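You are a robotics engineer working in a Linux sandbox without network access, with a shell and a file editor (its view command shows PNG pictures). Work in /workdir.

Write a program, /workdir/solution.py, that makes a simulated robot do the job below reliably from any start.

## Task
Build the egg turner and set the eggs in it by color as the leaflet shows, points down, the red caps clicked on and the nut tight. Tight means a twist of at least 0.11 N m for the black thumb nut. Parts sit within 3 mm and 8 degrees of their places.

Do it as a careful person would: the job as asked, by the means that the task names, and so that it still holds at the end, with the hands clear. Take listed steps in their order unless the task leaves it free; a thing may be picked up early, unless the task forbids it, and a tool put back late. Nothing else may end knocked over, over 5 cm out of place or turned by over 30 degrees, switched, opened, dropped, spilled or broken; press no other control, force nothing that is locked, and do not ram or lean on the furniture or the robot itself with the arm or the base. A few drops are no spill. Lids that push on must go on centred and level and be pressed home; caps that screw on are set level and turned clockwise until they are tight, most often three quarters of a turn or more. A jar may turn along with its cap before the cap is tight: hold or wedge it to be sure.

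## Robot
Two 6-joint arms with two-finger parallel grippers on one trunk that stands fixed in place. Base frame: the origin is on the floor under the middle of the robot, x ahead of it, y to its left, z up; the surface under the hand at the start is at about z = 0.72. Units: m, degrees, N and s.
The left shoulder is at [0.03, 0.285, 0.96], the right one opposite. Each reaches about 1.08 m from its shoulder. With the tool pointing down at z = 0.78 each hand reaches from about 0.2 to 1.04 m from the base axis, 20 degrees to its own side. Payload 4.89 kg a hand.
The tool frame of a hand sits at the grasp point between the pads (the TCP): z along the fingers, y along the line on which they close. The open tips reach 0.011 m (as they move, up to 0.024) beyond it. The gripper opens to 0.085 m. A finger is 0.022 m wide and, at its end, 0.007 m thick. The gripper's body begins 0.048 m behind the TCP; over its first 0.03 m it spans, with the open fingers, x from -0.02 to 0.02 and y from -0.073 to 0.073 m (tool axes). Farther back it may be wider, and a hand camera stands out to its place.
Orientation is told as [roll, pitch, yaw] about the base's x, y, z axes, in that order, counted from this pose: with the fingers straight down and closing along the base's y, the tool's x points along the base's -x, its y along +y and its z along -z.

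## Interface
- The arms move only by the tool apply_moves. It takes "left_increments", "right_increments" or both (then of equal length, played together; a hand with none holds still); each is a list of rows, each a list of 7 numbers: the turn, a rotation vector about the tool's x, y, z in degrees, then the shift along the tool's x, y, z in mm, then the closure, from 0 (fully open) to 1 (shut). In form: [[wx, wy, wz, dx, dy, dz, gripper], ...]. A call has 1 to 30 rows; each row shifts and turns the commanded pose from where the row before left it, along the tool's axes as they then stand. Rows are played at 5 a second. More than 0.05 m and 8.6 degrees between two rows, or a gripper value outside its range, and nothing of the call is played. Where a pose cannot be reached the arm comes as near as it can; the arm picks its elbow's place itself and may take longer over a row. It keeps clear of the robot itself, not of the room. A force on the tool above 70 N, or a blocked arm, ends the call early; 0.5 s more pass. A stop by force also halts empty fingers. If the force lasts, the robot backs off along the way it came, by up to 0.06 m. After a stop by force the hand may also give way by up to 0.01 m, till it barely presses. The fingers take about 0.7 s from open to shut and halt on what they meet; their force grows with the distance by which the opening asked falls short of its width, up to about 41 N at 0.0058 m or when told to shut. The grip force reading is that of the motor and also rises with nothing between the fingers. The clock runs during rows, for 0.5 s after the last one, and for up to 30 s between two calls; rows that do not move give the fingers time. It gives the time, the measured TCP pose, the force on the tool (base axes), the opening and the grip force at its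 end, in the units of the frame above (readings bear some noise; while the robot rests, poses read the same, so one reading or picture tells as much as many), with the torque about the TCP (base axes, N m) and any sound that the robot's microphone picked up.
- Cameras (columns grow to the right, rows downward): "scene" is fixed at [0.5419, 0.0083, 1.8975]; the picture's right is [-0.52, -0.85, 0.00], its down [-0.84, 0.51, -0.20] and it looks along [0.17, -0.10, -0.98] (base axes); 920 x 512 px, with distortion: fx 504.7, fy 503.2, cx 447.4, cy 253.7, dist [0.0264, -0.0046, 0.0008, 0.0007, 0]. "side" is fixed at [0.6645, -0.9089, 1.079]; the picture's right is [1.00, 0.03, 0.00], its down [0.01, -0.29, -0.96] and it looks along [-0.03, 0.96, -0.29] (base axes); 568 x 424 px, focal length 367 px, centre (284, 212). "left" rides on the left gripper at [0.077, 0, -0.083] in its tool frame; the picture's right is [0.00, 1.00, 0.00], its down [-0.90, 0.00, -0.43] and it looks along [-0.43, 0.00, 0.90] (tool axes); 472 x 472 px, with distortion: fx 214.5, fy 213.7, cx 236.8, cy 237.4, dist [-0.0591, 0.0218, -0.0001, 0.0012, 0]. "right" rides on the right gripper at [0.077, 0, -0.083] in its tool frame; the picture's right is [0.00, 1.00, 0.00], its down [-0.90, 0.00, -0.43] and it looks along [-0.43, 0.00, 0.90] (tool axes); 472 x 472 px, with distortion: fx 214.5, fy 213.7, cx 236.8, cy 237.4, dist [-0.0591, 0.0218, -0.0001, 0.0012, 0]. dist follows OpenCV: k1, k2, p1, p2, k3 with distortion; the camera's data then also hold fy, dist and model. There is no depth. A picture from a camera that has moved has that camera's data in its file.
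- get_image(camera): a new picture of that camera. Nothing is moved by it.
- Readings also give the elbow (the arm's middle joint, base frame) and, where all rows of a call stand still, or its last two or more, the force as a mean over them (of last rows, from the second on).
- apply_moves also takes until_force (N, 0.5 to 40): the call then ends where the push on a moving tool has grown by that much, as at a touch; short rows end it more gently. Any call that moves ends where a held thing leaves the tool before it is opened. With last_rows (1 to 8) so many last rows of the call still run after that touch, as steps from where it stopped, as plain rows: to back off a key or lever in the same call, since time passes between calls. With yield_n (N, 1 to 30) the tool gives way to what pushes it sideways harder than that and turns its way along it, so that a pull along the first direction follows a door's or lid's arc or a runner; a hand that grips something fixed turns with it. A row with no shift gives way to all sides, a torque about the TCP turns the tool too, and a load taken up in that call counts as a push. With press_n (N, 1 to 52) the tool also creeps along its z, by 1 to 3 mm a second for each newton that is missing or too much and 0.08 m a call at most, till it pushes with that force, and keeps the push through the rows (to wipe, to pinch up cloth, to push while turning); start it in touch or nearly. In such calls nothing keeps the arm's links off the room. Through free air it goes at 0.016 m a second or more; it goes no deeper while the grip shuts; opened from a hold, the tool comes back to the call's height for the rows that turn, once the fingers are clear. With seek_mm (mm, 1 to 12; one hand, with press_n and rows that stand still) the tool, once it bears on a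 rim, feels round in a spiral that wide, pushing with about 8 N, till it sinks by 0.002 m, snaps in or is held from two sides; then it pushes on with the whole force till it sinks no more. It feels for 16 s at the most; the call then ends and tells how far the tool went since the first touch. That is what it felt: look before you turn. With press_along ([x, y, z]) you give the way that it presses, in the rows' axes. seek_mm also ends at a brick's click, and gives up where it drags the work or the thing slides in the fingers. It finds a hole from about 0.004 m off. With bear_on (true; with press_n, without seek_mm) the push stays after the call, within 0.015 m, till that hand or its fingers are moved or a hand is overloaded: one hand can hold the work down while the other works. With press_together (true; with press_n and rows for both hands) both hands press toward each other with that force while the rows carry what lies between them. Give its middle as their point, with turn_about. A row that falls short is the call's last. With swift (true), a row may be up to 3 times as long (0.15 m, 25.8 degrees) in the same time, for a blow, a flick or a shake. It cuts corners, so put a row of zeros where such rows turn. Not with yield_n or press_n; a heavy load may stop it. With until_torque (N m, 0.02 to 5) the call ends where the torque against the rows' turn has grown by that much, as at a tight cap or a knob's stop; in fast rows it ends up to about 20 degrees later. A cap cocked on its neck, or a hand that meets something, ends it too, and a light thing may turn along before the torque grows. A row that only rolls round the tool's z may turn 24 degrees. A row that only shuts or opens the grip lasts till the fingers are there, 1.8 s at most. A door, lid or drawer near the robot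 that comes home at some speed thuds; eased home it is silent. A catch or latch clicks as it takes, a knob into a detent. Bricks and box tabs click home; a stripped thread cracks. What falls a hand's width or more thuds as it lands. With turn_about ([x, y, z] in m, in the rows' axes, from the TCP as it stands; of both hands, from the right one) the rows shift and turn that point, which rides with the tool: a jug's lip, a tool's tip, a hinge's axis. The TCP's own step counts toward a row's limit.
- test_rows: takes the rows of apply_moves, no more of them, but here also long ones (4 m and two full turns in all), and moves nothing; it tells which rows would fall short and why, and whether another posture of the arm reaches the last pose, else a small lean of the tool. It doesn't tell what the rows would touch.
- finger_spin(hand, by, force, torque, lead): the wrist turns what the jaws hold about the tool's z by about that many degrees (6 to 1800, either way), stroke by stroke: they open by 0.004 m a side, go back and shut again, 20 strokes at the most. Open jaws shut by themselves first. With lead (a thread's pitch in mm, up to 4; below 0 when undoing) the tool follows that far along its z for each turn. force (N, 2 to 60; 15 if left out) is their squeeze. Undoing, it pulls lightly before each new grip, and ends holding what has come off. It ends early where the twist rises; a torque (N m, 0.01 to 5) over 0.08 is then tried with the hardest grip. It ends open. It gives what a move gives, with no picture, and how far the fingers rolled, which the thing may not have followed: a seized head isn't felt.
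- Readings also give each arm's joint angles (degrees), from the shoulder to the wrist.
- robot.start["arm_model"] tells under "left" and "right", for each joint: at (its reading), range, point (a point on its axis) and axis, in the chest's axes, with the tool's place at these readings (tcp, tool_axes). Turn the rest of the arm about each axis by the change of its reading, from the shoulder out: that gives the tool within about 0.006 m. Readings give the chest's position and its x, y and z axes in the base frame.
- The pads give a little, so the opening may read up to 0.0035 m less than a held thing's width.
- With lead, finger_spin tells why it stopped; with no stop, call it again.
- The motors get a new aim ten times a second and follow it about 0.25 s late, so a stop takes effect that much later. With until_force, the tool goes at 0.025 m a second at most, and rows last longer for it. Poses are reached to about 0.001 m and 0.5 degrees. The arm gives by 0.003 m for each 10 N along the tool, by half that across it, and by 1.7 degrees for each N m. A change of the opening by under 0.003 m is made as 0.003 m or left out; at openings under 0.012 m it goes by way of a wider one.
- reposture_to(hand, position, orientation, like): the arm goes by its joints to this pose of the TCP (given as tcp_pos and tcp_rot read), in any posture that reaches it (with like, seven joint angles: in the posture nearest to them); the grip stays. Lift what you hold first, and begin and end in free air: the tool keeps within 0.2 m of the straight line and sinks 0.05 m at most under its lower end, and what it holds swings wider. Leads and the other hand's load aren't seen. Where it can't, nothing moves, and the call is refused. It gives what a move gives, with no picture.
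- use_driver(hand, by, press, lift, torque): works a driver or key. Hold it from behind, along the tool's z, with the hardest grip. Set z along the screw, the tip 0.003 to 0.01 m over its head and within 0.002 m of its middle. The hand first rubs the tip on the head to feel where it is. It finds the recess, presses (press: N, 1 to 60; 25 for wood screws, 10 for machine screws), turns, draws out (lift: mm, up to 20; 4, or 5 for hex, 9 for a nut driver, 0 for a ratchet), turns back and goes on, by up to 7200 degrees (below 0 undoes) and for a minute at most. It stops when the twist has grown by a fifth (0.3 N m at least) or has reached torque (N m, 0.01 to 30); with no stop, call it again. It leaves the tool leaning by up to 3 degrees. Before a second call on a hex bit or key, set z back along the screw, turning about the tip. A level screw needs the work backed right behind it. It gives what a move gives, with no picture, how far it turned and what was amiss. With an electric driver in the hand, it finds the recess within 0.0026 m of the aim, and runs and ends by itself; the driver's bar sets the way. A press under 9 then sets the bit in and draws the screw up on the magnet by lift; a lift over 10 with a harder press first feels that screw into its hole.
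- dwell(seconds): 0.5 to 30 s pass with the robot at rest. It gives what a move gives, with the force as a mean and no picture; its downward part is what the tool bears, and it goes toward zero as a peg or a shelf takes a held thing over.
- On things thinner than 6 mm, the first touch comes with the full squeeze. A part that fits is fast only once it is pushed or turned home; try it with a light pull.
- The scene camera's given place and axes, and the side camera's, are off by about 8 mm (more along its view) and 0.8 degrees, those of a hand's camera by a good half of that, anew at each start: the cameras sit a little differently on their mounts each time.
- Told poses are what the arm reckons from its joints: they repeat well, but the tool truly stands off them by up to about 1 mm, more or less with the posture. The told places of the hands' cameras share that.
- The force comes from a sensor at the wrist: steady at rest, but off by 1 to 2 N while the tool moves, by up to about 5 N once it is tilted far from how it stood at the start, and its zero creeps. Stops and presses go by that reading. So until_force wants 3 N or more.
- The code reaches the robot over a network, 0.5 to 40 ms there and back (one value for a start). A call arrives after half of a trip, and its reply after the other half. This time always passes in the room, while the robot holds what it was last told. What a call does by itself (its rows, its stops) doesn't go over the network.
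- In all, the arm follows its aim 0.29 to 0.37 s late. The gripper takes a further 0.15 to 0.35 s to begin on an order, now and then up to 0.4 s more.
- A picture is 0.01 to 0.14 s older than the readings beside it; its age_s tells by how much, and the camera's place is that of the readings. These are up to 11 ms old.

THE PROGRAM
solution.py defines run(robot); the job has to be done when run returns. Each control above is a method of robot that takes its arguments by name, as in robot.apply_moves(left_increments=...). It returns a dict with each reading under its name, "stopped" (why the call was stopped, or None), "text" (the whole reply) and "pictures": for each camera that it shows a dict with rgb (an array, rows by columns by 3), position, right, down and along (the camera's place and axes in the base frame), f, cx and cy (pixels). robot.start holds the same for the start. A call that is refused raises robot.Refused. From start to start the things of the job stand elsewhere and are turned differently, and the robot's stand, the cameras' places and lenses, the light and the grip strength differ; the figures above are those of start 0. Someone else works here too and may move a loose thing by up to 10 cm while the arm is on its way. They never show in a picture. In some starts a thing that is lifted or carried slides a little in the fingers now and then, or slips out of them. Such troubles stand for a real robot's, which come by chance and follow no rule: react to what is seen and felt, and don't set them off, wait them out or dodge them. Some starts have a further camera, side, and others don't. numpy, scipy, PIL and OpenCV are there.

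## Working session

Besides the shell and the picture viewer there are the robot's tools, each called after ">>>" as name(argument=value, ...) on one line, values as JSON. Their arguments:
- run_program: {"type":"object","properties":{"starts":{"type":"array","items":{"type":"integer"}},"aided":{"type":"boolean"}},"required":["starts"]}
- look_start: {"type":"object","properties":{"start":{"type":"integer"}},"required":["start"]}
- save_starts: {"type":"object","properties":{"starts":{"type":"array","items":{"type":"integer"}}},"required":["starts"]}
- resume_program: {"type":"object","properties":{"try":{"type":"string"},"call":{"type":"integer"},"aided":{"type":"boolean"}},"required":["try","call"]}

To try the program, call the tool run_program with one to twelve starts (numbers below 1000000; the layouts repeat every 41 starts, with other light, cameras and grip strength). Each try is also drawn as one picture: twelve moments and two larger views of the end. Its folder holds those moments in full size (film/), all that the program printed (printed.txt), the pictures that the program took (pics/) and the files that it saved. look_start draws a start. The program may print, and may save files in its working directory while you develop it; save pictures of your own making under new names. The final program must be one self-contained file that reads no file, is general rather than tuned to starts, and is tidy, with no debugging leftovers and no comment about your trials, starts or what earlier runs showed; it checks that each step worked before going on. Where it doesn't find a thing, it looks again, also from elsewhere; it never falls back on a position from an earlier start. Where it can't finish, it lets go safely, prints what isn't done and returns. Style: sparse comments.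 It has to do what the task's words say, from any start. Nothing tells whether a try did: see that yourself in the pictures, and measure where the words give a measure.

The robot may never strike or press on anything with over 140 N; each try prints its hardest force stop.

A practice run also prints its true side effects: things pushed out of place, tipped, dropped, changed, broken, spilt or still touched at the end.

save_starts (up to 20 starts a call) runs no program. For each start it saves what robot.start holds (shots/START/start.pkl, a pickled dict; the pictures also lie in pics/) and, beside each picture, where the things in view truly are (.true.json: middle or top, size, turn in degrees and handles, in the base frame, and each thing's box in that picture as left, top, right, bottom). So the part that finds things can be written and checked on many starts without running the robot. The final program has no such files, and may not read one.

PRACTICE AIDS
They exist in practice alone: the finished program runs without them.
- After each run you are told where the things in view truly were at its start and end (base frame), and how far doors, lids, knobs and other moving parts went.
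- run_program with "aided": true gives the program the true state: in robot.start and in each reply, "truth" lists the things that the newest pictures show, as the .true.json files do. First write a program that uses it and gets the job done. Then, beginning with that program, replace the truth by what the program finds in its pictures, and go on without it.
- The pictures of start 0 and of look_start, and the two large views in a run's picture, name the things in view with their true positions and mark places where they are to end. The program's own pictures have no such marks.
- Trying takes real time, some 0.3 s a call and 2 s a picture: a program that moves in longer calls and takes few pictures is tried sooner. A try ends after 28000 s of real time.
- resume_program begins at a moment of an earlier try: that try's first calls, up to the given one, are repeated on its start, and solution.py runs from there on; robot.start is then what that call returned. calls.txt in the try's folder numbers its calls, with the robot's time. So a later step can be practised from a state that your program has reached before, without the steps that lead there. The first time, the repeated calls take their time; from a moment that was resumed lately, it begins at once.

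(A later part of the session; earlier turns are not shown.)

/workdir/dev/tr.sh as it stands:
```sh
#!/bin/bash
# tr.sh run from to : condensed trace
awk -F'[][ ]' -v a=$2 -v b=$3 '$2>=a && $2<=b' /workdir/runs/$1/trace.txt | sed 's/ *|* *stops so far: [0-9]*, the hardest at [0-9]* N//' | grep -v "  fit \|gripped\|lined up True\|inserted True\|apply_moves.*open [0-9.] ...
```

>>> run_program(starts=[43,85,89,92,112,118,111,114])

```text
start 43: the program ran to its end; ended at 824 s after 310 calls; force stops 0; side effects: none; picture: runs/017_start43/film.png
truly, at the start (base frame, m): yellow egg cradle middle [0.625, 0.103, 0.752], turned 169.0 degrees; yellow egg cradle middle [0.894, 0.346, 0.752], turned -61.0 degrees; yellow egg cradle middle [0.846, 0.454, 0.752], turned -89.0 degrees; turner motor middle [0.637, -0.27, 0.758], turned 3.0 degrees; blue link bar middle [0.715, 0.569, 0.731], turned 157.0 degrees; brown setting egg middle [0.821, -0.233, 0.758], turned -95.0 degrees; brown setting egg middle [0.74, -0.301, 0.758], turned -95.0 degrees; blue setting egg middle [0.753, -0.151, 0.758], turned -95.0 degrees; blue setting egg middle [0.968, -0.278, 0.742], turned -50.0 degrees; white setting egg middle [0.828, -0.158, 0.758], turned -95.0 degrees; white setting egg middle [0.658, -0.199, 0.748], turned 178.0 degrees; red pin cap middle [0.969, -0.035, 0.728], turned -77.0 degrees; red pin cap middle [0.959, -0.081, 0.728], turned -155.0 degrees; red pin cap middle [0.893, -0.121, 0.728], turned -48.0 degrees; black thumb nut middle [0.748, -0.394, 0.727], turned -147.0 degrees; six-cup egg board middle [0.784, -0.229, 0.732], turned -95.0 degrees
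truly, at the end (base frame, m): yellow egg cradle middle [0.79, 0.066, 0.772], turned -90.0 degrees; yellow egg cradle middle [0.79, 0.206, 0.772], turned -90.0 degrees; yellow egg cradle middle [0.79, 0.136, 0.772], turned -90.0 degrees; turner motor middle [0.865, -0.005, 0.766], turned -91.0 degrees; blue link bar middle [0.864, 0.099, 0.797], turned 90.0 degrees; brown setting egg middle [0.753, 0.206, 0.763], turned -65.0 degrees; brown setting egg middle [0.827, 0.205, 0.763], turned -66.0 degrees; blue setting egg middle [0.827, 0.136, 0.763], turned -80.0 degrees; blue setting egg middle [0.753, 0.136, 0.763], turned 43.0 degrees; white setting egg middle [0.753, 0.066, 0.763], turned -80.0 degrees; white setting egg middle [0.827, 0.066, 0.763], turned -168.0 degrees; red pin cap middle [0.865, 0.205, 0.802], turned -66.0 degrees; red pin cap middle [0.865, 0.135, 0.802], turned -140.0 degrees; red pin cap middle [0.865, 0.065, 0.802], turned -43.0 degrees; black thumb nut middle [0.865, -0.005, 0.801], turned -128.0 degrees
the egg turner is built and loaded

start 85: the program ran to its end; ended at 780 s after 311 calls; force stops 0; side effects: none; picture: runs/017_start85/film.png
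truly, at the start (base frame, m): yellow egg cradle middle [0.901, 0.335, 0.752], turned 86.0 degrees; yellow egg cradle middle [0.769, 0.567, 0.752], turned 91.0 degrees; yellow egg cradle middle [0.682, 0.391, 0.752], turned -68.0 degrees; turner motor middle [0.999, -0.25, 0.758], turned -167.0 degrees; blue link bar middle [0.684, 0.494, 0.731], turned -10.0 degrees; brown setting egg middle [0.887, -0.249, 0.748], turned -61.0 degrees; brown setting egg middle [0.554, -0.266, 0.748], turned 114.0 degrees; blue setting egg middle [0.594, -0.155, 0.748], turned -155.0 degrees; blue setting egg middle [0.685, -0.376, 0.741], turned 20.0 degrees; white setting egg middle [0.833, -0.152, 0.748], turned -111.0 degrees; white setting egg middle [0.678, -0.245, 0.758], turned -90.0 degrees; red pin cap middle [0.87, 0.041, 0.728], turned 82.0 degrees; red pin cap middle [0.877, -0.09, 0.728], turned -143.0 degrees; red pin cap middle [0.892, -0.161, 0.728], turned 47.0 degrees; black thumb nut middle [0.642, -0.398, 0.727], turned 64.0 degrees; six-cup egg board middle [0.715, -0.245, 0.732], turned -90.0 degrees
truly, at the end (base frame, m): yellow egg cradle middle [0.74, 0.085, 0.772], turned -90.0 degrees; yellow egg cradle middle [0.74, 0.155, 0.772], turned -90.0 degrees; yellow egg cradle middle [0.74, 0.016, 0.772], turned -90.0 degrees; turner motor middle [0.816, -0.054, 0.766], turned -91.0 degrees; blue link bar middle [0.815, 0.05, 0.797], turned -90.0 degrees; brown setting egg middle [0.778, 0.155, 0.763], turned -31.0 degrees; brown setting egg middle [0.704, 0.155, 0.763], turned 144.0 degrees; blue setting egg middle [0.777, 0.085, 0.763], turned -140.0 degrees; blue setting egg middle [0.703, 0.085, 0.763], turned 56.0 degrees; white setting egg middle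 [0.777, 0.016, 0.763], turned -96.0 degrees; white setting egg middle [0.703, 0.016, 0.763], turned -75.0 degrees; red pin cap middle [0.815, 0.016, 0.802], turned 27.0 degrees; red pin cap middle [0.815, 0.085, 0.802], turned 172.0 degrees; red pin cap middle [0.815, 0.155, 0.802], turned 62.0 degrees; black thumb nut middle [0.816, -0.054, 0.801], turned 82.0 degrees
the egg turner is built and loaded

start 89: the program ran to its end; ended at 1008 s after 413 calls; force stops 0; side effects: none; picture: runs/017_start89/film.png
truly, at the start (base frame, m): yellow egg cradle middle [0.65, 0.25, 0.752], turned -92.0 degrees; yellow egg cradle middle [0.715, 0.339, 0.752], turned -89.0 degrees; yellow egg cradle middle [0.868, 0.423, 0.752], turned -100.0 degrees; turner motor middle [0.848, -0.249, 0.758], turned -16.0 degrees; blue link bar middle [0.786, 0.551, 0.731], turned -26.0 degrees; brown setting egg middle [0.753, -0.245, 0.758], turned -90.0 degrees; brown setting egg middle [0.578, -0.253, 0.748], turned -5.0 degrees; blue setting egg middle [0.568, -0.054, 0.748], turned 73.0 degrees; blue setting egg middle [0.753, -0.32, 0.758], turned -90.0 degrees; white setting egg middle [0.709, -0.111, 0.741], turned 120.0 degrees; white setting egg middle [0.678, -0.245, 0.758], turned -90.0 degrees; red pin cap middle [0.927, 0.069, 0.728], turned -84.0 degrees; red pin cap middle [0.884, -0.078, 0.728], turned 164.0 degrees; red pin cap middle [0.856, -0.114, 0.728], turned 76.0 degrees; black thumb nut middle [0.688, -0.427, 0.727], turned -99.0 degrees; six-cup egg board middle [0.715, -0.245, 0.732], turned -90.0 degrees
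truly, at the end (base frame, m): yellow egg cradle middle [0.74, 0.016, 0.772], turned -90.0 degrees; yellow egg cradle middle [0.739, 0.086, 0.772], turned -90.0 degrees; yellow egg cradle middle [0.739, 0.155, 0.772], turned -90.0 degrees; turner motor middle [0.815, -0.054, 0.766], turned 89.0 degrees; blue link bar middle [0.814, 0.051, 0.797], turned -90.0 degrees; brown setting egg middle [0.702, 0.155, 0.763], turned -54.0 degrees; brown setting egg middle [0.776, 0.155, 0.763], turned 26.0 degrees; blue setting egg middle [0.776, 0.086, 0.763], turned 73.0 degrees; blue setting egg middle [0.702, 0.086, 0.763], turned -72.0 degrees; white setting egg middle [0.777, 0.016, 0.763], turned -123.0 degrees; white setting egg middle [0.703, 0.016, 0.763], turned -75.0 degrees; red pin cap middle [0.815, 0.016, 0.802], turned -99.0 degrees; red pin cap middle [0.814, 0.155, 0.802], turned -177.0 degrees; red pin cap middle [0.814, 0.086, 0.802], turned 42.0 degrees; black thumb nut middle [0.815, -0.054, 0.801], turned -71.0 degrees
cradle 3: the cradle slipped out
the egg turner is built and loaded

start 92: the program ran to its end; ended at 727 s after 304 calls; force stops 0; side effects: none; picture: runs/017_start92/film.png
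truly, at the start (base frame, m): yellow egg cradle middle [0.616, 0.3, 0.752], turned -94.0 degrees; yellow egg cradle middle [0.628, 0.61, 0.752], turned 81.0 degrees; yellow egg cradle middle [0.586, 0.394, 0.752], turned -86.0 degrees; turner motor middle [0.826, -0.41, 0.758], turned 26.0 degrees; blue link bar middle [0.682, 0.477, 0.731], turned -5.0 degrees; brown setting egg middle [0.795, -0.242, 0.748], turned -77.0 degrees; brown setting egg middle [0.563, -0.306, 0.748], turned 65.0 degrees; blue setting egg middle [0.599, -0.059, 0.742], turned 5.0 degrees; blue setting egg middle [0.703, -0.27, 0.758], turned -90.0 degrees; white setting egg middle [0.789, -0.123, 0.748], turned 154.0 degrees; white setting egg middle [0.662, -0.164, 0.756], turned -144.0 degrees; red pin cap middle [0.843, 0.087, 0.728], turned -46.0 degrees; red pin cap middle [0.871, -0.044, 0.728], turned 124.0 degrees; red pin cap middle [0.867, -0.183, 0.728], turned 177.0 degrees; black thumb nut middle [0.797, -0.326, 0.727], turned -151.0 degrees; egg turner frame middle [0.69, 0.1, 0.751], turned -90.0 degrees
truly, at the end (base frame, m): yellow egg cradle middle [0.69, 0.066, 0.772], turned -90.0 degrees; yellow egg cradle middle [0.689, 0.205, 0.772], turned -90.0 degrees; yellow egg cradle middle [0.69, 0.135, 0.772], turned -90.0 degrees; turner motor middle [0.765, -0.005, 0.766], turned 90.0 degrees; blue link bar middle [0.765, 0.1, 0.797], turned -89.0 degrees; brown setting egg middle [0.652, 0.205, 0.763], turned -47.0 degrees; brown setting egg middle [0.726, 0.205, 0.763], turned 94.0 degrees; blue setting egg middle [0.727, 0.135, 0.763], turned -79.0 degrees; blue setting egg middle [0.653, 0.136, 0.763], turned -60.0 degrees; white setting egg middle [0.727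, 0.066, 0.763], turned 169.0 degrees; white setting egg middle [0.653, 0.066, 0.763], turned -128.0 degrees; red pin cap middle [0.765, 0.066, 0.802], turned -46.0 degrees; red pin cap middle [0.765, 0.135, 0.802], turned 127.0 degrees; red pin cap middle [0.764, 0.205, 0.802], turned -163.0 degrees; black thumb nut middle [0.765, -0.005, 0.801], turned -126.0 degrees; long white divider middle [0.72, -0.759, 0.75], turned 0.0 degrees
the egg turner is built and loaded

start 112: the program ran to its end; ended at 750 s after 321 calls; force stops 0; side effects: none; picture: runs/017_start112/film.png
truly, at the start (base frame, m): yellow egg cradle middle [0.721, 0.309, 0.752], turned -85.0 degrees; yellow egg cradle middle [0.819, 0.382, 0.752], turned -89.0 degrees; yellow egg cradle middle [0.746, 0.476, 0.752], turned -72.0 degrees; turner motor middle [0.593, -0.258, 0.758], turned 37.0 degrees; blue link bar middle [0.902, 0.603, 0.731], turned -154.0 degrees; brown setting egg middle [0.799, -0.183, 0.758], turned -89.0 degrees; brown setting egg middle [0.725, -0.259, 0.758], turned -89.0 degrees; blue setting egg middle [0.622, -0.102, 0.748], turned -150.0 degrees; blue setting egg middle [1.013, -0.209, 0.748], turned 80.0 degrees; white setting egg middle [0.798, -0.108, 0.758], turned -89.0 degrees; white setting egg middle [0.724, -0.184, 0.758], turned -89.0 degrees; red pin cap middle [0.946, 0.02, 0.728], turned 95.0 degrees; red pin cap middle [0.869, -0.102, 0.728], turned -86.0 degrees; red pin cap middle [0.906, -0.193, 0.728], turned 42.0 degrees; black thumb nut middle [0.726, -0.355, 0.727], turned 73.0 degrees; six-cup egg board middle [0.761, -0.183, 0.732], turned -89.0 degrees
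truly, at the end (base frame, m): yellow egg cradle middle [0.791, 0.066, 0.772], turned -90.0 degrees; yellow egg cradle middle [0.79, 0.206, 0.772], turned -90.0 degrees; yellow egg cradle middle [0.791, 0.135, 0.772], turned -90.0 degrees; turner motor middle [0.865, -0.004, 0.766], turned 89.0 degrees; blue link bar middle [0.866, 0.1, 0.797], turned 90.0 degrees; brown setting egg middle [0.827, 0.206, 0.763], turned -89.0 degrees; brown setting egg middle [0.753, 0.206, 0.763], turned -44.0 degrees; blue setting egg middle [0.828, 0.135, 0.763], turned -136.0 degrees; blue setting egg middle [0.754, 0.135, 0.763], turned 110.0 degrees; white setting egg middle [0.828, 0.066, 0.763], turned -89.0 degrees; white setting egg middle [0.754, 0.066, 0.763], turned -74.0 degrees; red pin cap middle [0.866, 0.135, 0.802], turned 40.0 degrees; red pin cap middle [0.866, 0.066, 0.802], turned -136.0 degrees; red pin cap middle [0.865, 0.206, 0.802], turned 58.0 degrees; black thumb nut middle [0.865, -0.004, 0.801], turned 85.0 degrees
the egg turner is built and loaded

start 118: the program ran to its end; ended at 788 s after 330 calls; force stops 0; side effects: none; picture: runs/017_start118/film.png
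truly, at the start (base frame, m): yellow egg cradle middle [0.824, 0.287, 0.752], turned -87.0 degrees; yellow egg cradle middle [0.781, 0.36, 0.752], turned 89.0 degrees; yellow egg cradle middle [1.004, 0.479, 0.752], turned 52.0 degrees; turner motor middle [0.676, -0.359, 0.758], turned -117.0 degrees; blue link bar middle [0.705, 0.458, 0.731], turned -27.0 degrees; brown setting egg middle [0.803, -0.195, 0.758], turned -90.0 degrees; brown setting egg middle [0.728, -0.27, 0.758], turned -90.0 degrees; blue setting egg middle [0.543, -0.041, 0.748], turned -79.0 degrees; blue setting egg middle [1.007, -0.171, 0.748], turned 158.0 degrees; white setting egg middle [0.803, -0.12, 0.758], turned -90.0 degrees; white setting egg middle [0.643, -0.186, 0.748], turned -160.0 degrees; red pin cap middle [0.926, 0.013, 0.728], turned 0.0 degrees; red pin cap middle [0.863, -0.101, 0.728], turned 156.0 degrees; red pin cap middle [0.935, -0.09, 0.728], turned -8.0 degrees; black thumb nut middle [0.9, -0.412, 0.727], turned -29.0 degrees; six-cup egg board middle [0.765, -0.195, 0.732], turned -90.0 degrees
truly, at the end (base frame, m): yellow egg cradle middle [0.79, 0.065, 0.772], turned -90.0 degrees; yellow egg cradle middle [0.789, 0.205, 0.772], turned -90.0 degrees; yellow egg cradle middle [0.791, 0.136, 0.772], turned -90.0 degrees; turner motor middle [0.866, -0.005, 0.766], turned -91.0 degrees; blue link bar middle [0.865, 0.1, 0.797], turned -90.0 degrees; brown setting egg middle [0.752, 0.205, 0.763], turned -60.0 degrees; brown setting egg middle [0.826, 0.205, 0.763], turned -60.0 degrees; blue setting egg middle [0.828, 0.136, 0.763], turned -79.0 degrees; blue setting egg middle [0.754, 0.136, 0.763], turned -172.0 degrees; white setting egg middle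 [0.827, 0.065, 0.763], turned -90.0 degrees; white setting egg middle [0.753, 0.065, 0.763], turned -145.0 degrees; red pin cap middle [0.865, 0.065, 0.802], turned -56.0 degrees; red pin cap middle [0.866, 0.136, 0.802], turned -129.0 degrees; red pin cap middle [0.864, 0.205, 0.802], turned 10.0 degrees; black thumb nut middle [0.866, -0.005, 0.801], turned -11.0 degrees
thumb nut: the thumb nut lies badly in the hand
the egg turner is built and loaded

start 111: the program ran to its end; ended at 749 s after 307 calls; force stops 0; side effects: none; picture: runs/017_start111/film.png
truly, at the start (base frame, m): yellow egg cradle middle [0.747, 0.299, 0.752], turned -93.0 degrees; yellow egg cradle middle [0.705, 0.395, 0.752], turned 85.0 degrees; yellow egg cradle middle [0.818, 0.587, 0.752], turned -87.0 degrees; turner motor middle [0.728, -0.396, 0.758], turned -165.0 degrees; blue link bar middle [0.882, 0.492, 0.731], turned 19.0 degrees; brown setting egg middle [0.7, -0.212, 0.758], turned -87.0 degrees; brown setting egg middle [0.658, -0.456, 0.741], turned -178.0 degrees; blue setting egg middle [0.621, -0.141, 0.758], turned -87.0 degrees; blue setting egg middle [0.819, -0.287, 0.748], turned 151.0 degrees; white setting egg middle [0.696, -0.137, 0.758], turned -87.0 degrees; white setting egg middle [0.625, -0.216, 0.758], turned -87.0 degrees; red pin cap middle [0.812, -0.08, 0.728], turned 94.0 degrees; red pin cap middle [0.886, -0.059, 0.728], turned -137.0 degrees; red pin cap middle [0.831, -0.215, 0.728], turned 29.0 degrees; black thumb nut middle [0.965, -0.396, 0.727], turned -120.0 degrees; six-cup egg board middle [0.663, -0.214, 0.732], turned -87.0 degrees
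truly, at the end (base frame, m): yellow egg cradle middle [0.74, 0.135, 0.772], turned -90.0 degrees; yellow egg cradle middle [0.739, 0.205, 0.772], turned -90.0 degrees; yellow egg cradle middle [0.741, 0.065, 0.772], turned -90.0 degrees; turner motor middle [0.815, -0.005, 0.766], turned -91.0 degrees; blue link bar middle [0.815, 0.099, 0.797], turned -89.0 degrees; brown setting egg middle [0.703, 0.205, 0.763], turned -57.0 degrees; brown setting egg middle [0.776, 0.205, 0.763], turned -142.0 degrees; blue setting egg middle [0.777, 0.135, 0.763], turned -71.0 degrees; blue setting egg middle [0.703, 0.135, 0.763], turned -179.0 degrees; white setting egg middle [0.704, 0.065, 0.763], turned -72.0 degrees; white setting egg middle [0.778, 0.065, 0.763], turned -57.0 degrees; red pin cap middle [0.816, 0.065, 0.802], turned 113.0 degrees; red pin cap middle [0.815, 0.135, 0.802], turned -139.0 degrees; red pin cap middle [0.814, 0.205, 0.802], turned 57.0 degrees; black thumb nut middle [0.815, -0.005, 0.801], turned -96.0 degrees; long white divider middle [0.77, -0.759, 0.75], turned 0.0 degrees
the egg turner is built and loaded

start 114: the program ran to its end; ended at 588 s after 257 calls; force stops 0; side effects: none; picture: runs/017_start114/film.png
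truly, at the start (base frame, m): yellow egg cradle middle [0.559, 0.29, 0.752], turned 112.0 degrees; yellow egg cradle middle [0.939, 0.302, 0.752], turned 8.0 degrees; yellow egg cradle middle [0.825, 0.46, 0.752], turned -98.0 degrees; turner motor middle [0.567, -0.37, 0.758], turned 139.0 degrees; blue link bar middle [0.677, 0.579, 0.731], turned -14.0 degrees; brown setting egg middle [0.856, -0.157, 0.748], turned -129.0 degrees; brown setting egg middle [0.723, -0.357, 0.741], turned 31.0 degrees; blue setting egg middle [0.62, -0.147, 0.758], turned -61.0 degrees; blue setting egg middle [0.924, -0.325, 0.748], turned 91.0 degrees; white setting egg middle [0.686, -0.111, 0.758], turned -61.0 degrees; white setting egg middle [0.656, -0.213, 0.758], turned -61.0 degrees; red pin cap middle [0.914, -0.018, 0.728], turned -70.0 degrees; red pin cap middle [0.904, -0.078, 0.728], turned -135.0 degrees; red pin cap middle [0.918, -0.16, 0.728], turned 84.0 degrees; black thumb nut middle [0.845, -0.293, 0.727], turned -103.0 degrees; egg turner frame middle [0.79, 0.1, 0.751], turned -90.0 degrees
truly, at the end (base frame, m): yellow egg cradle middle [0.563, 0.031, 0.752], turned 150.0 degrees; yellow egg cradle middle [0.79, 0.135, 0.772], turned -90.0 degrees; yellow egg cradle middle [0.79, 0.065, 0.772], turned -90.0 degrees; turner motor middle [0.567, -0.37, 0.758], turned 139.0 degrees; blue link bar middle [0.677, 0.579, 0.731], turned -14.0 degrees; brown setting egg middle [0.856, -0.157, 0.748], turned -129.0 degrees; brown setting egg middle [0.723, -0.177, 0.758], turned 86.0 degrees; blue setting egg middle [0.62, -0.147, 0.758], turned -61.0 degrees; blue setting egg middle [0.924, -0.325, 0.748], turned 91.0 degrees; white setting egg middle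 [0.686, -0.111, 0.758], turned -61.0 degrees; white setting egg middle [0.656, -0.213, 0.758], turned -61.0 degrees; red pin cap middle [0.914, -0.018, 0.728], turned -70.0 degrees; red pin cap middle [0.904, -0.078, 0.728], turned -135.0 degrees; red pin cap middle [0.918, -0.16, 0.728], turned 84.0 degrees; black thumb nut middle [0.845, -0.293, 0.727], turned -103.0 degrees
cradle 1: the cradle slipped out
cradle 2: the cradle slipped out
cradle 2: the fingers met something over the cradle
cradle 2: the cradle lies badly in the hand
cradle 3: the fingers met something over the cradle
cradle 3: the fingers met something over the cradle
cradle 3: the fingers met something over the cradle
cradle 3: the fingers met something over the cradle
cradle 3: the fingers met something over the cradle
cradle 3: the fingers met something over the cradle
cradle 3: the cradle lies badly in the hand
cradle 3: the cradle wasn't where it had been
not done: cradle 3, motor, link bar, cap 1, cap 2, cap 3, thumb nut, back brown egg, front brown egg, back blue egg, front blue egg, back white egg, front white egg
```

```bash
cd /workdir; dev/tr.sh 017_start114 36 300 | cut -c1-150 | grep -v "search\|===" | head -80
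```

```text
[48 157.4] == BEARINGS [790.81  99.75] 0.07203526982134026
[48 157.4]  lined up False brown egg [-129.66 -279.2   188.42] lean [ 9.28 15.22]
[50 164.3]  SLID [1.4  0.01 1.03] [ 0.01 -9.57 -0.  ]
[50 164.3]  lined up False brown egg [ -68.79 -276.85   52.83] lean [-2.68 -9.18]
[54 170.2]  lowered to 2.0 brown egg [ -66.25 -277.57   39.1 ] lean [ 0.16 -0.01]
[57 172.7]  put brown egg [ -67.53 -277.09   36.93] lean [-0.25 -0.06]
[59 176.1]  pick right cost 3.9 at [559.47 289.22 745.68] lean 0 roll -24 thing lean 0
[65 182.5]    apply_moves {} z 849.0 F [0.5, -0.1, 0.5] open 0.0 heard: thud | stopped in row 12 (right hand): the held thing left the tool
[72 195.6]   add cradle [656.84 206.27 751.09] lean 0 yaw -95
[72 195.6] !!! MISHAP the cradle slipped out
[75 214.9]  pick left cost 0.7 at [824.9  458.86 745.81] lean 0 roll -21 thing lean 0
[86 232.7]  lowered to 0.4 cradle [ -0.34 -35.59  20.36] lean [-0.04  0.04] yaw 0.0
[90 235.3]  put cradle [ -0.02 -35.72  20.09] lean [-0.39  0.04] yaw -0.1
[92 239.8]  pick left cost 1.4 at [938.51 301.48 745.68] lean 0 roll 96 thing lean 0
[98 246.8]    apply_moves {} z 846.6 F [-0.3, -0.1, -0.4] open 0.0 stopped in row 10 (left hand): the held thing left the tool
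[105 259.1]   add cradle [840.85 238.09 759.51] lean 0 yaw 40
[105 259.1] !!! MISHAP the cradle slipped out
[107 263.5]  pick left cost 7.3 at [655.89 205.86 745.71] lean 0 roll -88 thing lean 0
[115 277.4]   add cradle [655.84 205.85 752.52] lean 0 yaw -96
[115 277.4] !!! MISHAP the fingers met something over the cradle
[117 287.4]  pick left cost 12.4 at [834.45 233.28 755.74] lean 19 roll 47 thing lean 0
[122 294.5] !!! MISHAP the cradle lies badly in the hand
[122 294.5] == SET DOWN
[128 306.5]  lowered to -0.2 cradle [-284.77 -103.55   -0.87] lean [-0.07 -0.36] yaw 89.9
[131 308.9]  put cradle [-284.73 -103.17   -0.69] lean [-0.2 -0.2] yaw -90.3
[140 323.2] == BEARINGS [790.11  99.41] -0.015764178445562587
[142 325.7]  pick left cost 1.3 at [504.96  -3.   745.74] lean 0 roll -59 thing lean 0
[153 344.1]  lowered to -0.6 cradle [-0.21 34.97 19.4 ] lean [-0.01 -0.33] yaw -0.1
[157 347.1]  put cradle [-0.5  34.68 19.9 ] lean [-0.28  0.32] yaw 0.0
[159 352.2]  pick left cost 11.6 at [654.98 198.02 748.36] lean 19 roll -80 thing lean 0
[167 366.9]   add cradle [655.6  205.86 752.77] lean 0 yaw -96
[167 366.9] !!! MISHAP the fingers met something over the cradle
[169 379.6]  pick left cost 15.7 at [655.78 205.98 746.25] lean 0 roll -88 thing lean 0
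[177 393.8]   add cradle [655.99 205.97 752.23] lean 0 yaw -96
[177 393.8] !!! MISHAP the fingers met something over the cradle
[179 407.7]  pick left cost 20.2 at [655.28 198.11 748.19] lean 19 roll -80 thing lean 0
[187 422.4]   add cradle [655.92 205.9  752.25] lean 0 yaw -95
[187 422.4] !!! MISHAP the fingers met something over the cradle
[189 436.8]  pick left cost 23.6 at [656.03 206.   745.93] lean 0 roll -88 thing lean 0
[197 450.7]   add cradle [655.95 205.93 752.51] lean 0 yaw -96
[197 450.7] !!! MISHAP the fingers met something over the cradle
[199 464.5]  pick left cost 28.3 at [655.17 198.5  748.26] lean 19 roll -80 thing lean 0
[207 479.2]   add cradle [655.89 205.97 752.18] lean 0 yaw -96
[207 479.2] !!! MISHAP the fingers met something over the cradle
[209 492.5]  pick left cost 31.5 at [655.79 206.09 745.92] lean 0 roll -88 thing lean 0
[217 506.4]   add cradle [656.08 206.12 752.44] lean 0 yaw -96
[217 506.4] !!! MISHAP the fingers met something over the cradle
[219 520.5]  pick left cost 36.0 at [655.21 198.24 748.36] lean 19 roll -80 thing lean 0
[224 527.7] !!! MISHAP the cradle lies badly in the hand
[224 527.7] == SET DOWN
[230 534.4]  lowered to 0.3 cradle [-284.5  -105.49   -0.56] lean [ 0.06 -0.09] yaw 60.0
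[233 536.9]  put cradle [-284.6  -105.66   -0.84] lean [-0.08 -0.04] yaw -120.3
[242 551.8] == BEARINGS [790.24  99.32] -0.06139664506776171
[250 563.5]   add cradle [563.04  30.14 752.58] lean 0 yaw -120
[250 563.5] !!! MISHAP the cradle wasn't where it had been
[256 581.8]    cradle 1 True cradle [ -0.02 -35.72  20.09] lean [-0.39  0.04] yaw -0.1
[256 581.8]    cradle 2 True cradle [-0.5  34.68 19.9 ] lean [-0.28  0.32] yaw 0.0
[256 581.8]    cradle 3 False None
[256 581.8]    motor False None
[256 581.8]    link bar False None
[256 581.8]    cap 1 False None
[256 581.8]    cap 2 False None
[256 581.8]    cap 3 False None
[256 581.8]    thumb nut False None
[256 581.8]    back brown egg False None
[256 581.8]    front brown egg False None
[256 581.8]    back blue egg False None
[256 581.8]    front blue egg False None
[256 581.8]    back white egg False None
[256 581.8]    front white egg False None
[257 588.1] END cpu 156
```

View /workdir/runs/017_start114/film.png

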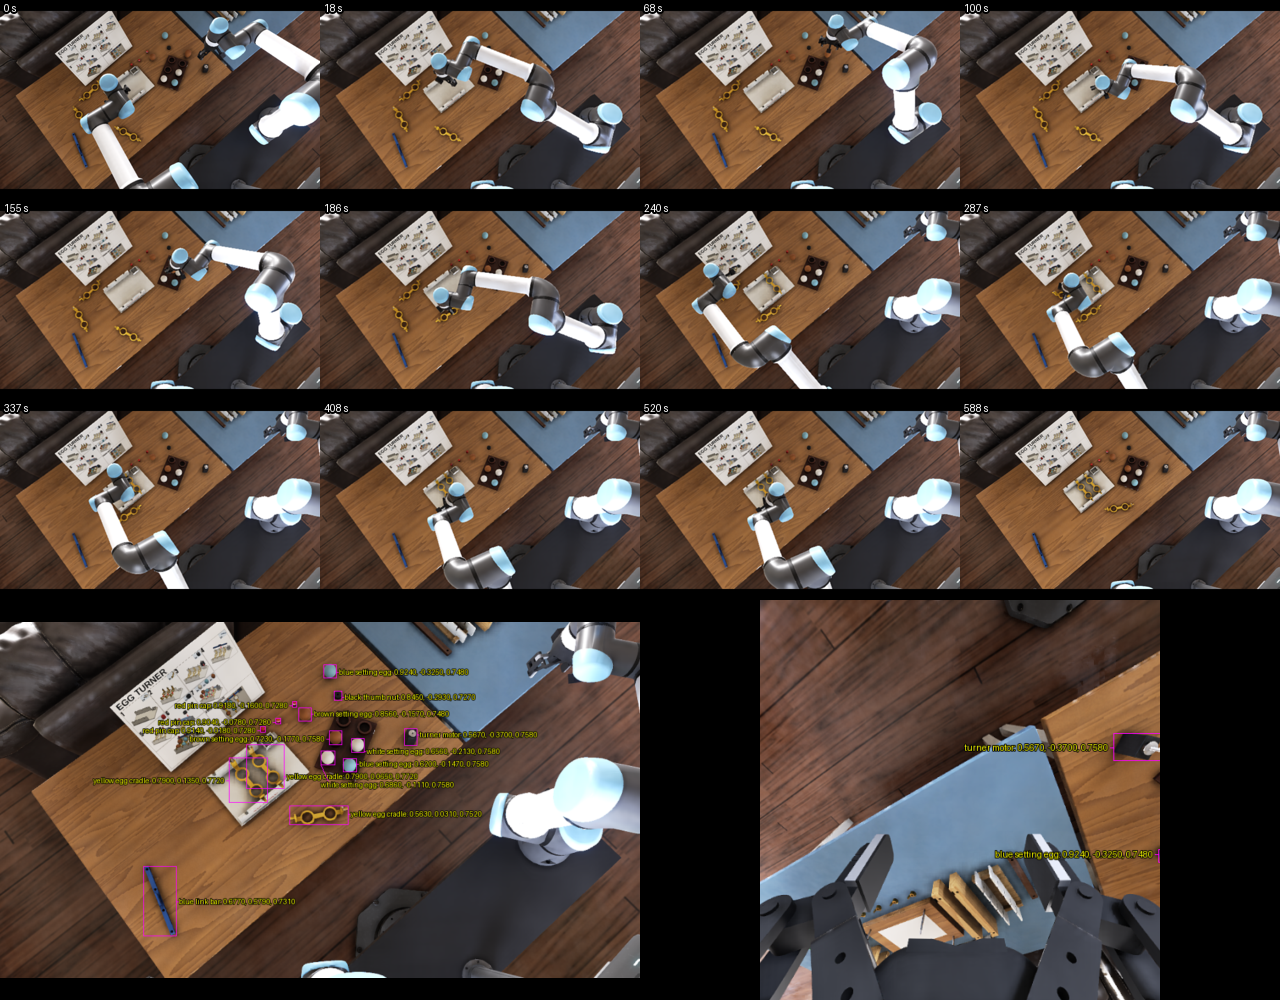

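```bash
cd /workdir; ls; wc -l src/*.py; cat dev/mk.sh; cat dev/tr.sh; ls -d */ | head -50
```

```text
dev
pics
runs
shots
solution.py
src
start0
stats.py
stats2.py
  292 src/a_geometry.py
  109 src/b_models.py
  329 src/c_vision.py
  156 src/d_arm.py
  285 src/e_scene.py
  302 src/f_plan.py
  548 src/g_job.py
 2021 total
#!/bin/bash
# mk.sh [extra files...]  -> solution.py with dev wrapper
cd /workdir; cat src/*.py dev/wrap.py "$@" > solution.py; python3 -c "import ast;ast.parse(open('solution.py').read())"
#!/bin/bash
# tr.sh run from to : condensed trace
awk -F'[][ ]' -v a=$2 -v b=$3 '$2>=a && $2<=b' /workdir/runs/$1/trace.txt | sed 's/ *|* *stops so far: [0-9]*, the hardest at [0-9]* N//' | grep -v "  fit \|gripped\|lined up True\|inserted True\|apply_moves.*open [0-9.]* *$\|until_force': 5} z" | sed 's/; the commanded pose.*//' | cut -c1-170
dev/
pics/
runs/
shots/
src/
start0/
```

```bash
cd /workdir; cat src/a_geometry.py src/b_models.py
```

```text
"""Builds the egg turner as its leaflet shows and sets the eggs in it. Lengths are in mm, angles in degrees."""
import collections
import functools
import heapq
import itertools

import cv2
import numpy as np
from scipy import linalg, ndimage
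from scipy.spatial.transform import Rotation

TABLE = 720.0
X, Y, Z = np.eye(3)


# ---------------------------------------------------------------- geometry

def norm(v):
    return np.linalg.norm(v, axis=-1)


def unit(v):
    v = np.asarray(v, float)
    return v / np.maximum(norm(v), 1e-12)[..., None]


def turn(vector):
    return cv2.Rodrigues(np.radians(np.asarray(vector, float)))[0]


def turn_of(R):
    return np.degrees(Rotation.from_matrix(R).as_rotvec())


def swing(a, b):
    """The shortest turn that takes direction a to direction b, as a rotation vector."""
    axis = np.cross(a, b)
    if norm(axis) < 1e-9:
        axis = np.cross(a, X if abs(a[0]) < 0.9 else Y)
    return unit(axis) * angle(a, b)


def angle(a, b):
    return np.degrees(np.arccos(np.clip(unit(a) @ unit(b), -1, 1)))


def wrap(a):
    return (a + 180.0) % 360.0 - 180.0


def pose(p=(0, 0, 0), R=None):
    T = np.eye(4)
    T[:3, 3] = p
    if R is not None:
        T[:3, :3] = R
    return T


def flat(x, y, z=TABLE, yaw=0.0):
    return pose((x, y, z), turn(Z * yaw))


def yaw_of(T):
    return np.degrees(np.arctan2(T[1, 0], T[0, 0]))


def inv(T):
    return pose(-T[:3, :3].T @ T[:3, 3], T[:3, :3].T)


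def apply(T, P):
    return np.asarray(P, float) @ T[:3, :3].T + T[:3, 3]


def shifted(T, by):
    return pose(T[:3, 3] + by, T[:3, :3])


def raised(T, by):
    return shifted(T, Z * by)


def twist(v):
    return pose(v[:3], turn(v[3:]))


def moved(T, by):
    return pose(T[:3, 3] + by[:3], turn(by[3:]) @ T[:3, :3])


def difference(A, B):
    """The shift and turn, in the room's axes, that move B to A."""
    return np.r_[A[:3, 3] - B[:3, 3], turn_of(A[:3, :3] @ B[:3, :3].T)]


def within(A, B, distance, degrees):
    off = difference(A, B)
    return norm(off[:3]) < distance and norm(off[3:]) < degrees


def line(a, b, step):
    a, b = np.asarray(a, float), np.asarray(b, float)
    n = max(2, int(norm(b - a) / step + 0.37))
    return a + np.outer((np.arange(n) + 0.5) / n, b - a), np.tile(unit(b - a), (n, 1))


def circle(centre, radius, step):
    n = max(12, int(2 * np.pi * radius / step + 0.37))
    a = (np.arange(n) + 0.5) * 2 * np.pi / n
    out = np.stack([np.cos(a), np.sin(a), 0 * a], 1)
    return np.asarray(centre, float) + radius * out, np.cross(Z, out)


def joined(pairs):
    return tuple(np.concatenate(column) for column in zip(*pairs))


def slab(o, d, lo, hi):
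    d = np.where(np.abs(d) < 1e-9, 1e-9, d)
    a, b = (lo - o) / d, (hi - o) / d
    return np.minimum(a, b), np.maximum(a, b)


def round_span(o, D):
    """Where rays from o enter and leave the unit circle or sphere."""
    a, b = np.maximum((D * D).sum(1), 1e-12), D @ o
    root = b * b - a * (o @ o - 1)
    half = np.sqrt(np.maximum(root, 0))
    return np.where(root > 0, (-b - half) / a, np.inf), np.where(root > 0, (-b + half) / a, -np.inf)


class Box:
    def __init__(self, x, y, z, at=None):
        self.lo, self.hi = np.sort(np.array([x, y, z], float), 1).T
        self.at = np.eye(4) if at is None else at

    def hit(self, o, D):
        near, far = slab(o, D, self.lo, self.hi)
        t = near.max(1)
        return np.where((t < far.min(1)) & (t > 0), t, np.inf), np.eye(3)[near.argmax(1)]

    def edges(self, step):
        out = []
        for k in range(3):
            for u, v in itertools.product((self.lo, self.hi), repeat=2):
                a = self.lo.copy()
                a[k - 1], a[k - 2] = u[k - 1], v[k - 2]
                b = a.copy()
                b[k] = self.hi[k]
                out.append(line(a, b, step))
        return out

    def outline(self, eye, step):
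        return []

    def corners(self):
        return np.array(list(itertools.product(*zip(self.lo, self.hi))))

    def distance(self, P):
        q = np.maximum(self.lo - P, P - self.hi)
        return norm(np.maximum(q, 0)) + np.minimum(q.max(1), 0)


class Tube:
    def __init__(self, radius, z, at=None, bore=0.0, rims=None):
        self.radius, self.z, self.bore, self.rims = radius, sorted(z), bore, z if rims is None else rims
        self.at = np.eye(4) if at is None else at

    def hit(self, o, D):
        a, b = slab(o[2], D[:, 2], *self.z)
        c, d = round_span(o[:2] / self.radius, D[:, :2] / self.radius)
        t, end = np.maximum(a, c), np.minimum(b, d)
        if self.bore:
            e, f = round_span(o[:2] / self.bore, D[:, :2] / self.bore)
            t = np.where((t > e) & (t < f), f, t)
        t = np.where((t < end) & (t > 0), t, np.inf)
        side = unit((o + D * np.minimum(t, 1e5)[:, None]) * (1, 1, 0))
        return t, np.where((t == a)[:, None], Z, side)

    def edges(self, step):
        return [circle(Z * z, r, step) for z in self.rims for r in (self.radius, self.bore) if r]

    def outline(self, eye, step):
        spread = np.arccos(min(1.0, self.radius / max(norm(eye[:2]), 1e-6)))
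        spots = [self.radius * np.array([np.cos(a), np.sin(a)])
                 for a in np.arctan2(eye[1], eye[0]) + np.array([spread, -spread])]
        return [line([*s, self.z[0]], [*s, self.z[1]], step) for s in spots]

    def corners(self):
        return np.array(list(itertools.product(*[(-self.radius, self.radius)] * 2, self.z)))

    def distance(self, P):
        r = norm(P[:, :2])
        across = np.maximum(r - self.radius, self.bore - r) if self.bore else r - self.radius
        q = np.stack([across, np.maximum(self.z[0] - P[:, 2], P[:, 2] - self.z[1])], 1)
        return norm(np.maximum(q, 0)) + np.minimum(q.max(1), 0)


class Ovoid:
    """An egg about its middle, with its point toward -z."""

    def __init__(self, radius, half, taper):
        self.axes, self.taper, self.at = np.array([radius, radius, half]), taper, np.eye(4)

    def surface(self, S):
        P = S * self.axes
        P[:, :2] *= 1 + self.taper * S[:, 2:]
        return P

    def hit(self, o, D):
        t = round_span(o / self.axes, D / self.axes)[0]
        return np.where(t > 0, t, np.inf), unit(o + D * np.minimum(t, 1e5)[:, None])

    def corners(self):
        return np.array(list(itertools.product((-1, 1), repeat=3))) * self.axes

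    def rim(self, eye, count=72):
        """Points of the outline as seen from eye, with the outward normals there."""
        w = unit(eye / self.axes)
        around = circle((0, 0, 0), 1.0, 2 * np.pi / count)[0] @ turn(swing(Z, w)).T
        low, high = np.full(count, -0.6), np.full(count, 1.3)
        for _ in range(11):
            mid = (low + high) / 2
            S = around * np.cos(mid)[:, None] + np.outer(np.sin(mid), w)
            P, k = self.surface(S), 1 + self.taper * S[:, 2]
            N = S / self.axes
            N[:, :2] /= k[:, None]
            N[:, 2] -= (1 - S[:, 2] ** 2) * self.taper / (k * self.axes[2])
            facing = ((eye - P) * N).sum(1) > 0
            low, high = np.where(facing, low, mid), np.where(facing, mid, high)
        return P, unit(N)

    def distance(self, P):
        k = 1 + self.taper * np.clip(P[:, 2:] / self.axes[2], -1, 1)
        S = np.hstack([P[:, :2] / k, P[:, 2:]]) / self.axes
        r = np.maximum(norm(S), 1e-6)
        return r * (r - 1) / np.maximum(norm(S / self.axes), 1e-9)


class Shape:
    """A body made of solids. Marks are edges on its surface that no solid has, such as holes."""

    def __init__(self, solids, marks=(), step=2.0):
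        self.solids, self.step = solids, step
        self.backs = [inv(s.at) for s in solids]
        self.round = solids[0] if isinstance(solids[0], Ovoid) else None
        if self.round:
            self.points = self.round.surface(unit(np.random.default_rng(0).normal(size=(400, 3))))
        else:
            pairs = [(apply(s.at, P), T @ s.at[:3, :3].T) for s in solids for P, T in s.edges(step)]
            self.points, self.tangents = joined(pairs + list(marks))
            self.marked = np.arange(len(self.points)) >= sum(len(P) for P, _ in pairs)
        self.lo, self.hi = self.points.min(0) - 0.5, self.points.max(0) + 0.5
        self.centre = np.zeros(3) if self.round else (self.lo + self.hi) / 2
        self.radius = norm(self.points - self.centre).max() + 1
        self.few, self.recent = self.points[::max(1, len(self.points) // 200)], []

    def hit(self, o, D):
        best, normal = np.full(len(D), np.inf), np.zeros_like(D)
        for solid, back in zip(self.solids, self.backs):
            t, n = solid.hit(apply(back, o), D @ back[:3, :3].T)
            nearer = t < best
            best[nearer], normal[nearer] = t[nearer], n[nearer] @ back[:3, :3]
        return best, normal

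    def distance(self, P):
        return np.min([s.distance(apply(b, P)) for s, b in zip(self.solids, self.backs)], 0)

    def edges(self, eye):
        """The edge points seen from eye, the outward direction across each, and whether it is on the outline."""
        for earlier, edges in self.recent:
            if norm(eye - earlier) < 0.015 * norm(eye):
                return edges
        self.recent = [(eye, self.trace(eye))] + self.recent[:30]
        return self.recent[0][1]

    def trace(self, eye):
        if self.round:
            P, M = self.round.rim(eye)
            return P, M, np.ones(len(P), bool)
        sides = [(apply(s.at, P), T @ s.at[:3, :3].T) for s, b in zip(self.solids, self.backs)
                 for P, T in s.outline(apply(b, eye), self.step)]
        P, T = joined([(self.points, self.tangents)] + sides)
        M, far = unit(np.cross(T, P - eye)), norm(P - eye)
        (ta, na), (tb, nb) = (self.hit(eye, unit(P + 0.1 * s * M - eye)) for s in (1, -1))
        nearest = np.minimum(ta, tb)
        marked = np.r_[self.marked, np.zeros(len(P) - len(self.marked), bool)]
        outer = np.isinf(ta) != np.isinf(tb)
        crease = (np.abs((na * nb).sum(1)) < 0.8) | (np.maximum(ta, tb) > far + 4)
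        grazing = np.arange(len(P)) >= len(self.marked)
        seen = (nearest > far - 0.8 - 2 * grazing) & (nearest < far + 4) & (outer | crease | marked)
        return P[seen], np.where((ta < tb)[:, None], -M, M)[seen], outer[seen]


# ---------------------------------------------------------------- the things

SLOTS = (-35.0, 35.0, 105.0)
EGG_ORDER = ("white", "blue", "brown")
LINK_X, POCKET_Y, RING_X = 75.0, -105.0, 37.0
MOTOR_SEAT, CRADLE_SEAT, TRUNNION, PIN_TOP, STUD_TOP, BAR_SEAT, BAR_TOP = 8.0, 20.0, 35.0, 64.0, 76.0, 66.0, 74.0
EGG_IN_RING, EGG_IN_CUP = 22.6, 38.3
CUPS = [(x, y) for x in (-75.0, 0.0, 75.0) for y in (-37.5, 37.5)]
OPEN = 85.3


def frame_shape():
    solids = [Box((-94.4, 94.4), (-141.8, 141.8), (2.5, 6.4))]
    ends = np.r_[-65.2, np.add.outer(SLOTS, (-4.7, 4.7)).ravel(), 135.2].reshape(-1, 2)
    for s in (1, -1):
        solids += [Box((s * 79.6, s * 88.1), (-65.2, 135.2), (6.4, 51))]
        solids += [Box((s * 79.6, s * 88.1), end, (51, 62)) for end in ends]
        solids += [Box(LINK_X + s * np.array([15.6, 19]), POCKET_Y + np.array([-24, 24]), (6.4, 22)),
                   Box(LINK_X + np.array([-15.6, 15.6]), POCKET_Y + s * np.array([20.6, 24]), (6.4, 22))]
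    return Shape(solids, step=3.0)


def cradle_shape():
    solids = [Box((-15, 15), (-7, 7), (0, 8)), Tube(3, (45, PIN_TOP), pose(X * LINK_X))]
    for s in (1, -1):
        solids += [Tube(23, (0, 8), pose(X * s * RING_X), bore=17), Box((s * 59, s * 72), (-7, 7), (0, 8)),
                   Box((s * 72, s * 78), (-9, 9), (0, 45)), Tube(3.5, (s * 78, s * 94), pose(Z * TRUNNION, turn(Y * 90)))]
    return Shape(solids)


def finger_drop(opening):
    """How much farther the pads stand out than when the jaws are wide open."""
    return np.sqrt(57.5 ** 2 - (opening / 2 - 5.65) ** 2) - 44


def pad_boxes(opening):
    h, d = opening / 2, finger_drop(opening)
    return [Box((-9.7, 9.7), (s * (h - 0.35), s * (h + 7.85)), (d - 26.5, d + 11.05)) for s in (1, -1)]


@functools.lru_cache(None)
def gripper_shape(opening):
    h, d = opening / 2, finger_drop(opening)
    solids = pad_boxes(opening) + [Box((-21, 21), (-38, 38), (-98, -53)), Tube(40, (-190, -96))]
    for s in (1, -1):
        solids += [Box((-8, 8), (s * (h + 7), s * (h + 14)), (d - 27, d - 6)),
                   Box((-14, 14), (s * (h + 2), s * (h + 31)), (d - 46, d - 26))]
        for a, b, half in (((0, s * 13.2, -77.5), (0, s * (h + 7.5), d - 33.5), 19.5),
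                           ((0, s * (31.2 + 0.73 * h), d - 87), (0, s * (h + 25.5), d - 40), 14)):
            link = np.subtract(b, a)
            solids.append(Box((-half, half), (-6, 6), (-6, norm(link) + 6), pose(a, turn(swing(Z, link)))))
    return Shape(solids, step=4.0)


class Kind:
    """Period is the turn after which it looks the same (0: round); rests are the ways it can lie, and from its tips
    it sinks into a more upright one; above steel it has not its own colour; slant is how far off level (as a sine)
    the jaws may close on it."""

    def __init__(self, name, shape, colour, period, rests=(), tips=(), steel=np.inf):
        self.name, self.shape, self.colour, self.period, self.steel = name, shape, colour, period, steel
        self.rests, self.tips = ([pose(Z * -(shape.points @ R[2]).min(), R) for R in map(turn, turns)]
                                 for turns in (((0, 0, 0), *rests), tips))
        self.slant = 0.52 if shape.round else 0.76
        if not shape.round:
            self.rests[0] = np.eye(4)


EGG_SHAPE = Shape([Ovoid(21.4, 28.5, 0.07)])
PADS = Kind("pads", Shape(pad_boxes(OPEN), step=1.0), "black", 180)
FRAME = Kind("frame", frame_shape(), "white", 180)
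LEAFLET = Kind("leaflet", Shape([Box((0, 9), (-205, 205), (0, 300), pose(R=turn(Y * 30))),
                                 Box((5, 180), (-205, 205), (0, 3))], step=8.0), "white", 360)
BOARD = Kind("egg board", Shape([Box((-110, 110), (-72, 72), (0, 8))]
                                + [Tube(24, (8, 24), pose((x, y, 0)), bore=18) for x, y in CUPS], step=3.0), "board", 180)
CRADLE = Kind("cradle", cradle_shape(), "yellow", 180, [X * 110.7, X * -110.7], [X * 43, X * -43, X * 137, X * -137], 45.1)
MOTOR = Kind("motor", Shape([Box((-19.5, 19.5), (-14.4, 14.4), (0, 51.7)), Tube(11, (51.7, 57.6), rims=(57.6,)),
                             Tube(3, (57.6, STUD_TOP), rims=(STUD_TOP,))], step=1.5),
             "black", 180, [X * 90, Y * 90], steel=51.8)
BAR = Kind("link bar", Shape([Box((-114, 114), (-7, 7), (0, 7)), Box((-20, 20), (-3, 3), (7, 22))],
                             [circle((x, 0, 7), 3.75, 1.2) for x in (-105, -35, 35, 105)]), "navy", 180, [X * 90])
CAP = Kind("cap", Shape([Tube(7.8, (0, 12.5)), Tube(4.8, (12.5, 15.6), rims=(15.6,))], [circle((0, 0, 0), 3, 1.0)], step=1.0),
           "red", 0, [Y * 90, Y * 180])
NUT = Kind("thumb nut", Shape([Tube(12.8, (0, 12.2)), Tube(11.8, (12.2, 13.6), bore=3, rims=(13.6,))], step=1.0),
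           "black", 0, [Y * 90])
EGGS = [Kind(colour + " egg", EGG_SHAPE, colour, 0, [Y * 90]) for colour in EGG_ORDER]


class Thing:
    def __init__(self, kind, at):
        self.kind, self.shape, self.at = kind, kind.shape, at
        self.base, self.seat, self.lost = None, None, False

    @property
    def middle(self):
        return apply(self.at, self.shape.centre)

    @property
    def lean(self):
        return angle(self.at[:3, 2], Z)

    @property
    def points(self):
        return apply(self.at, self.shape.few)

    def distance(self, P):
        return self.shape.distance(apply(inv(self.at), P))
```

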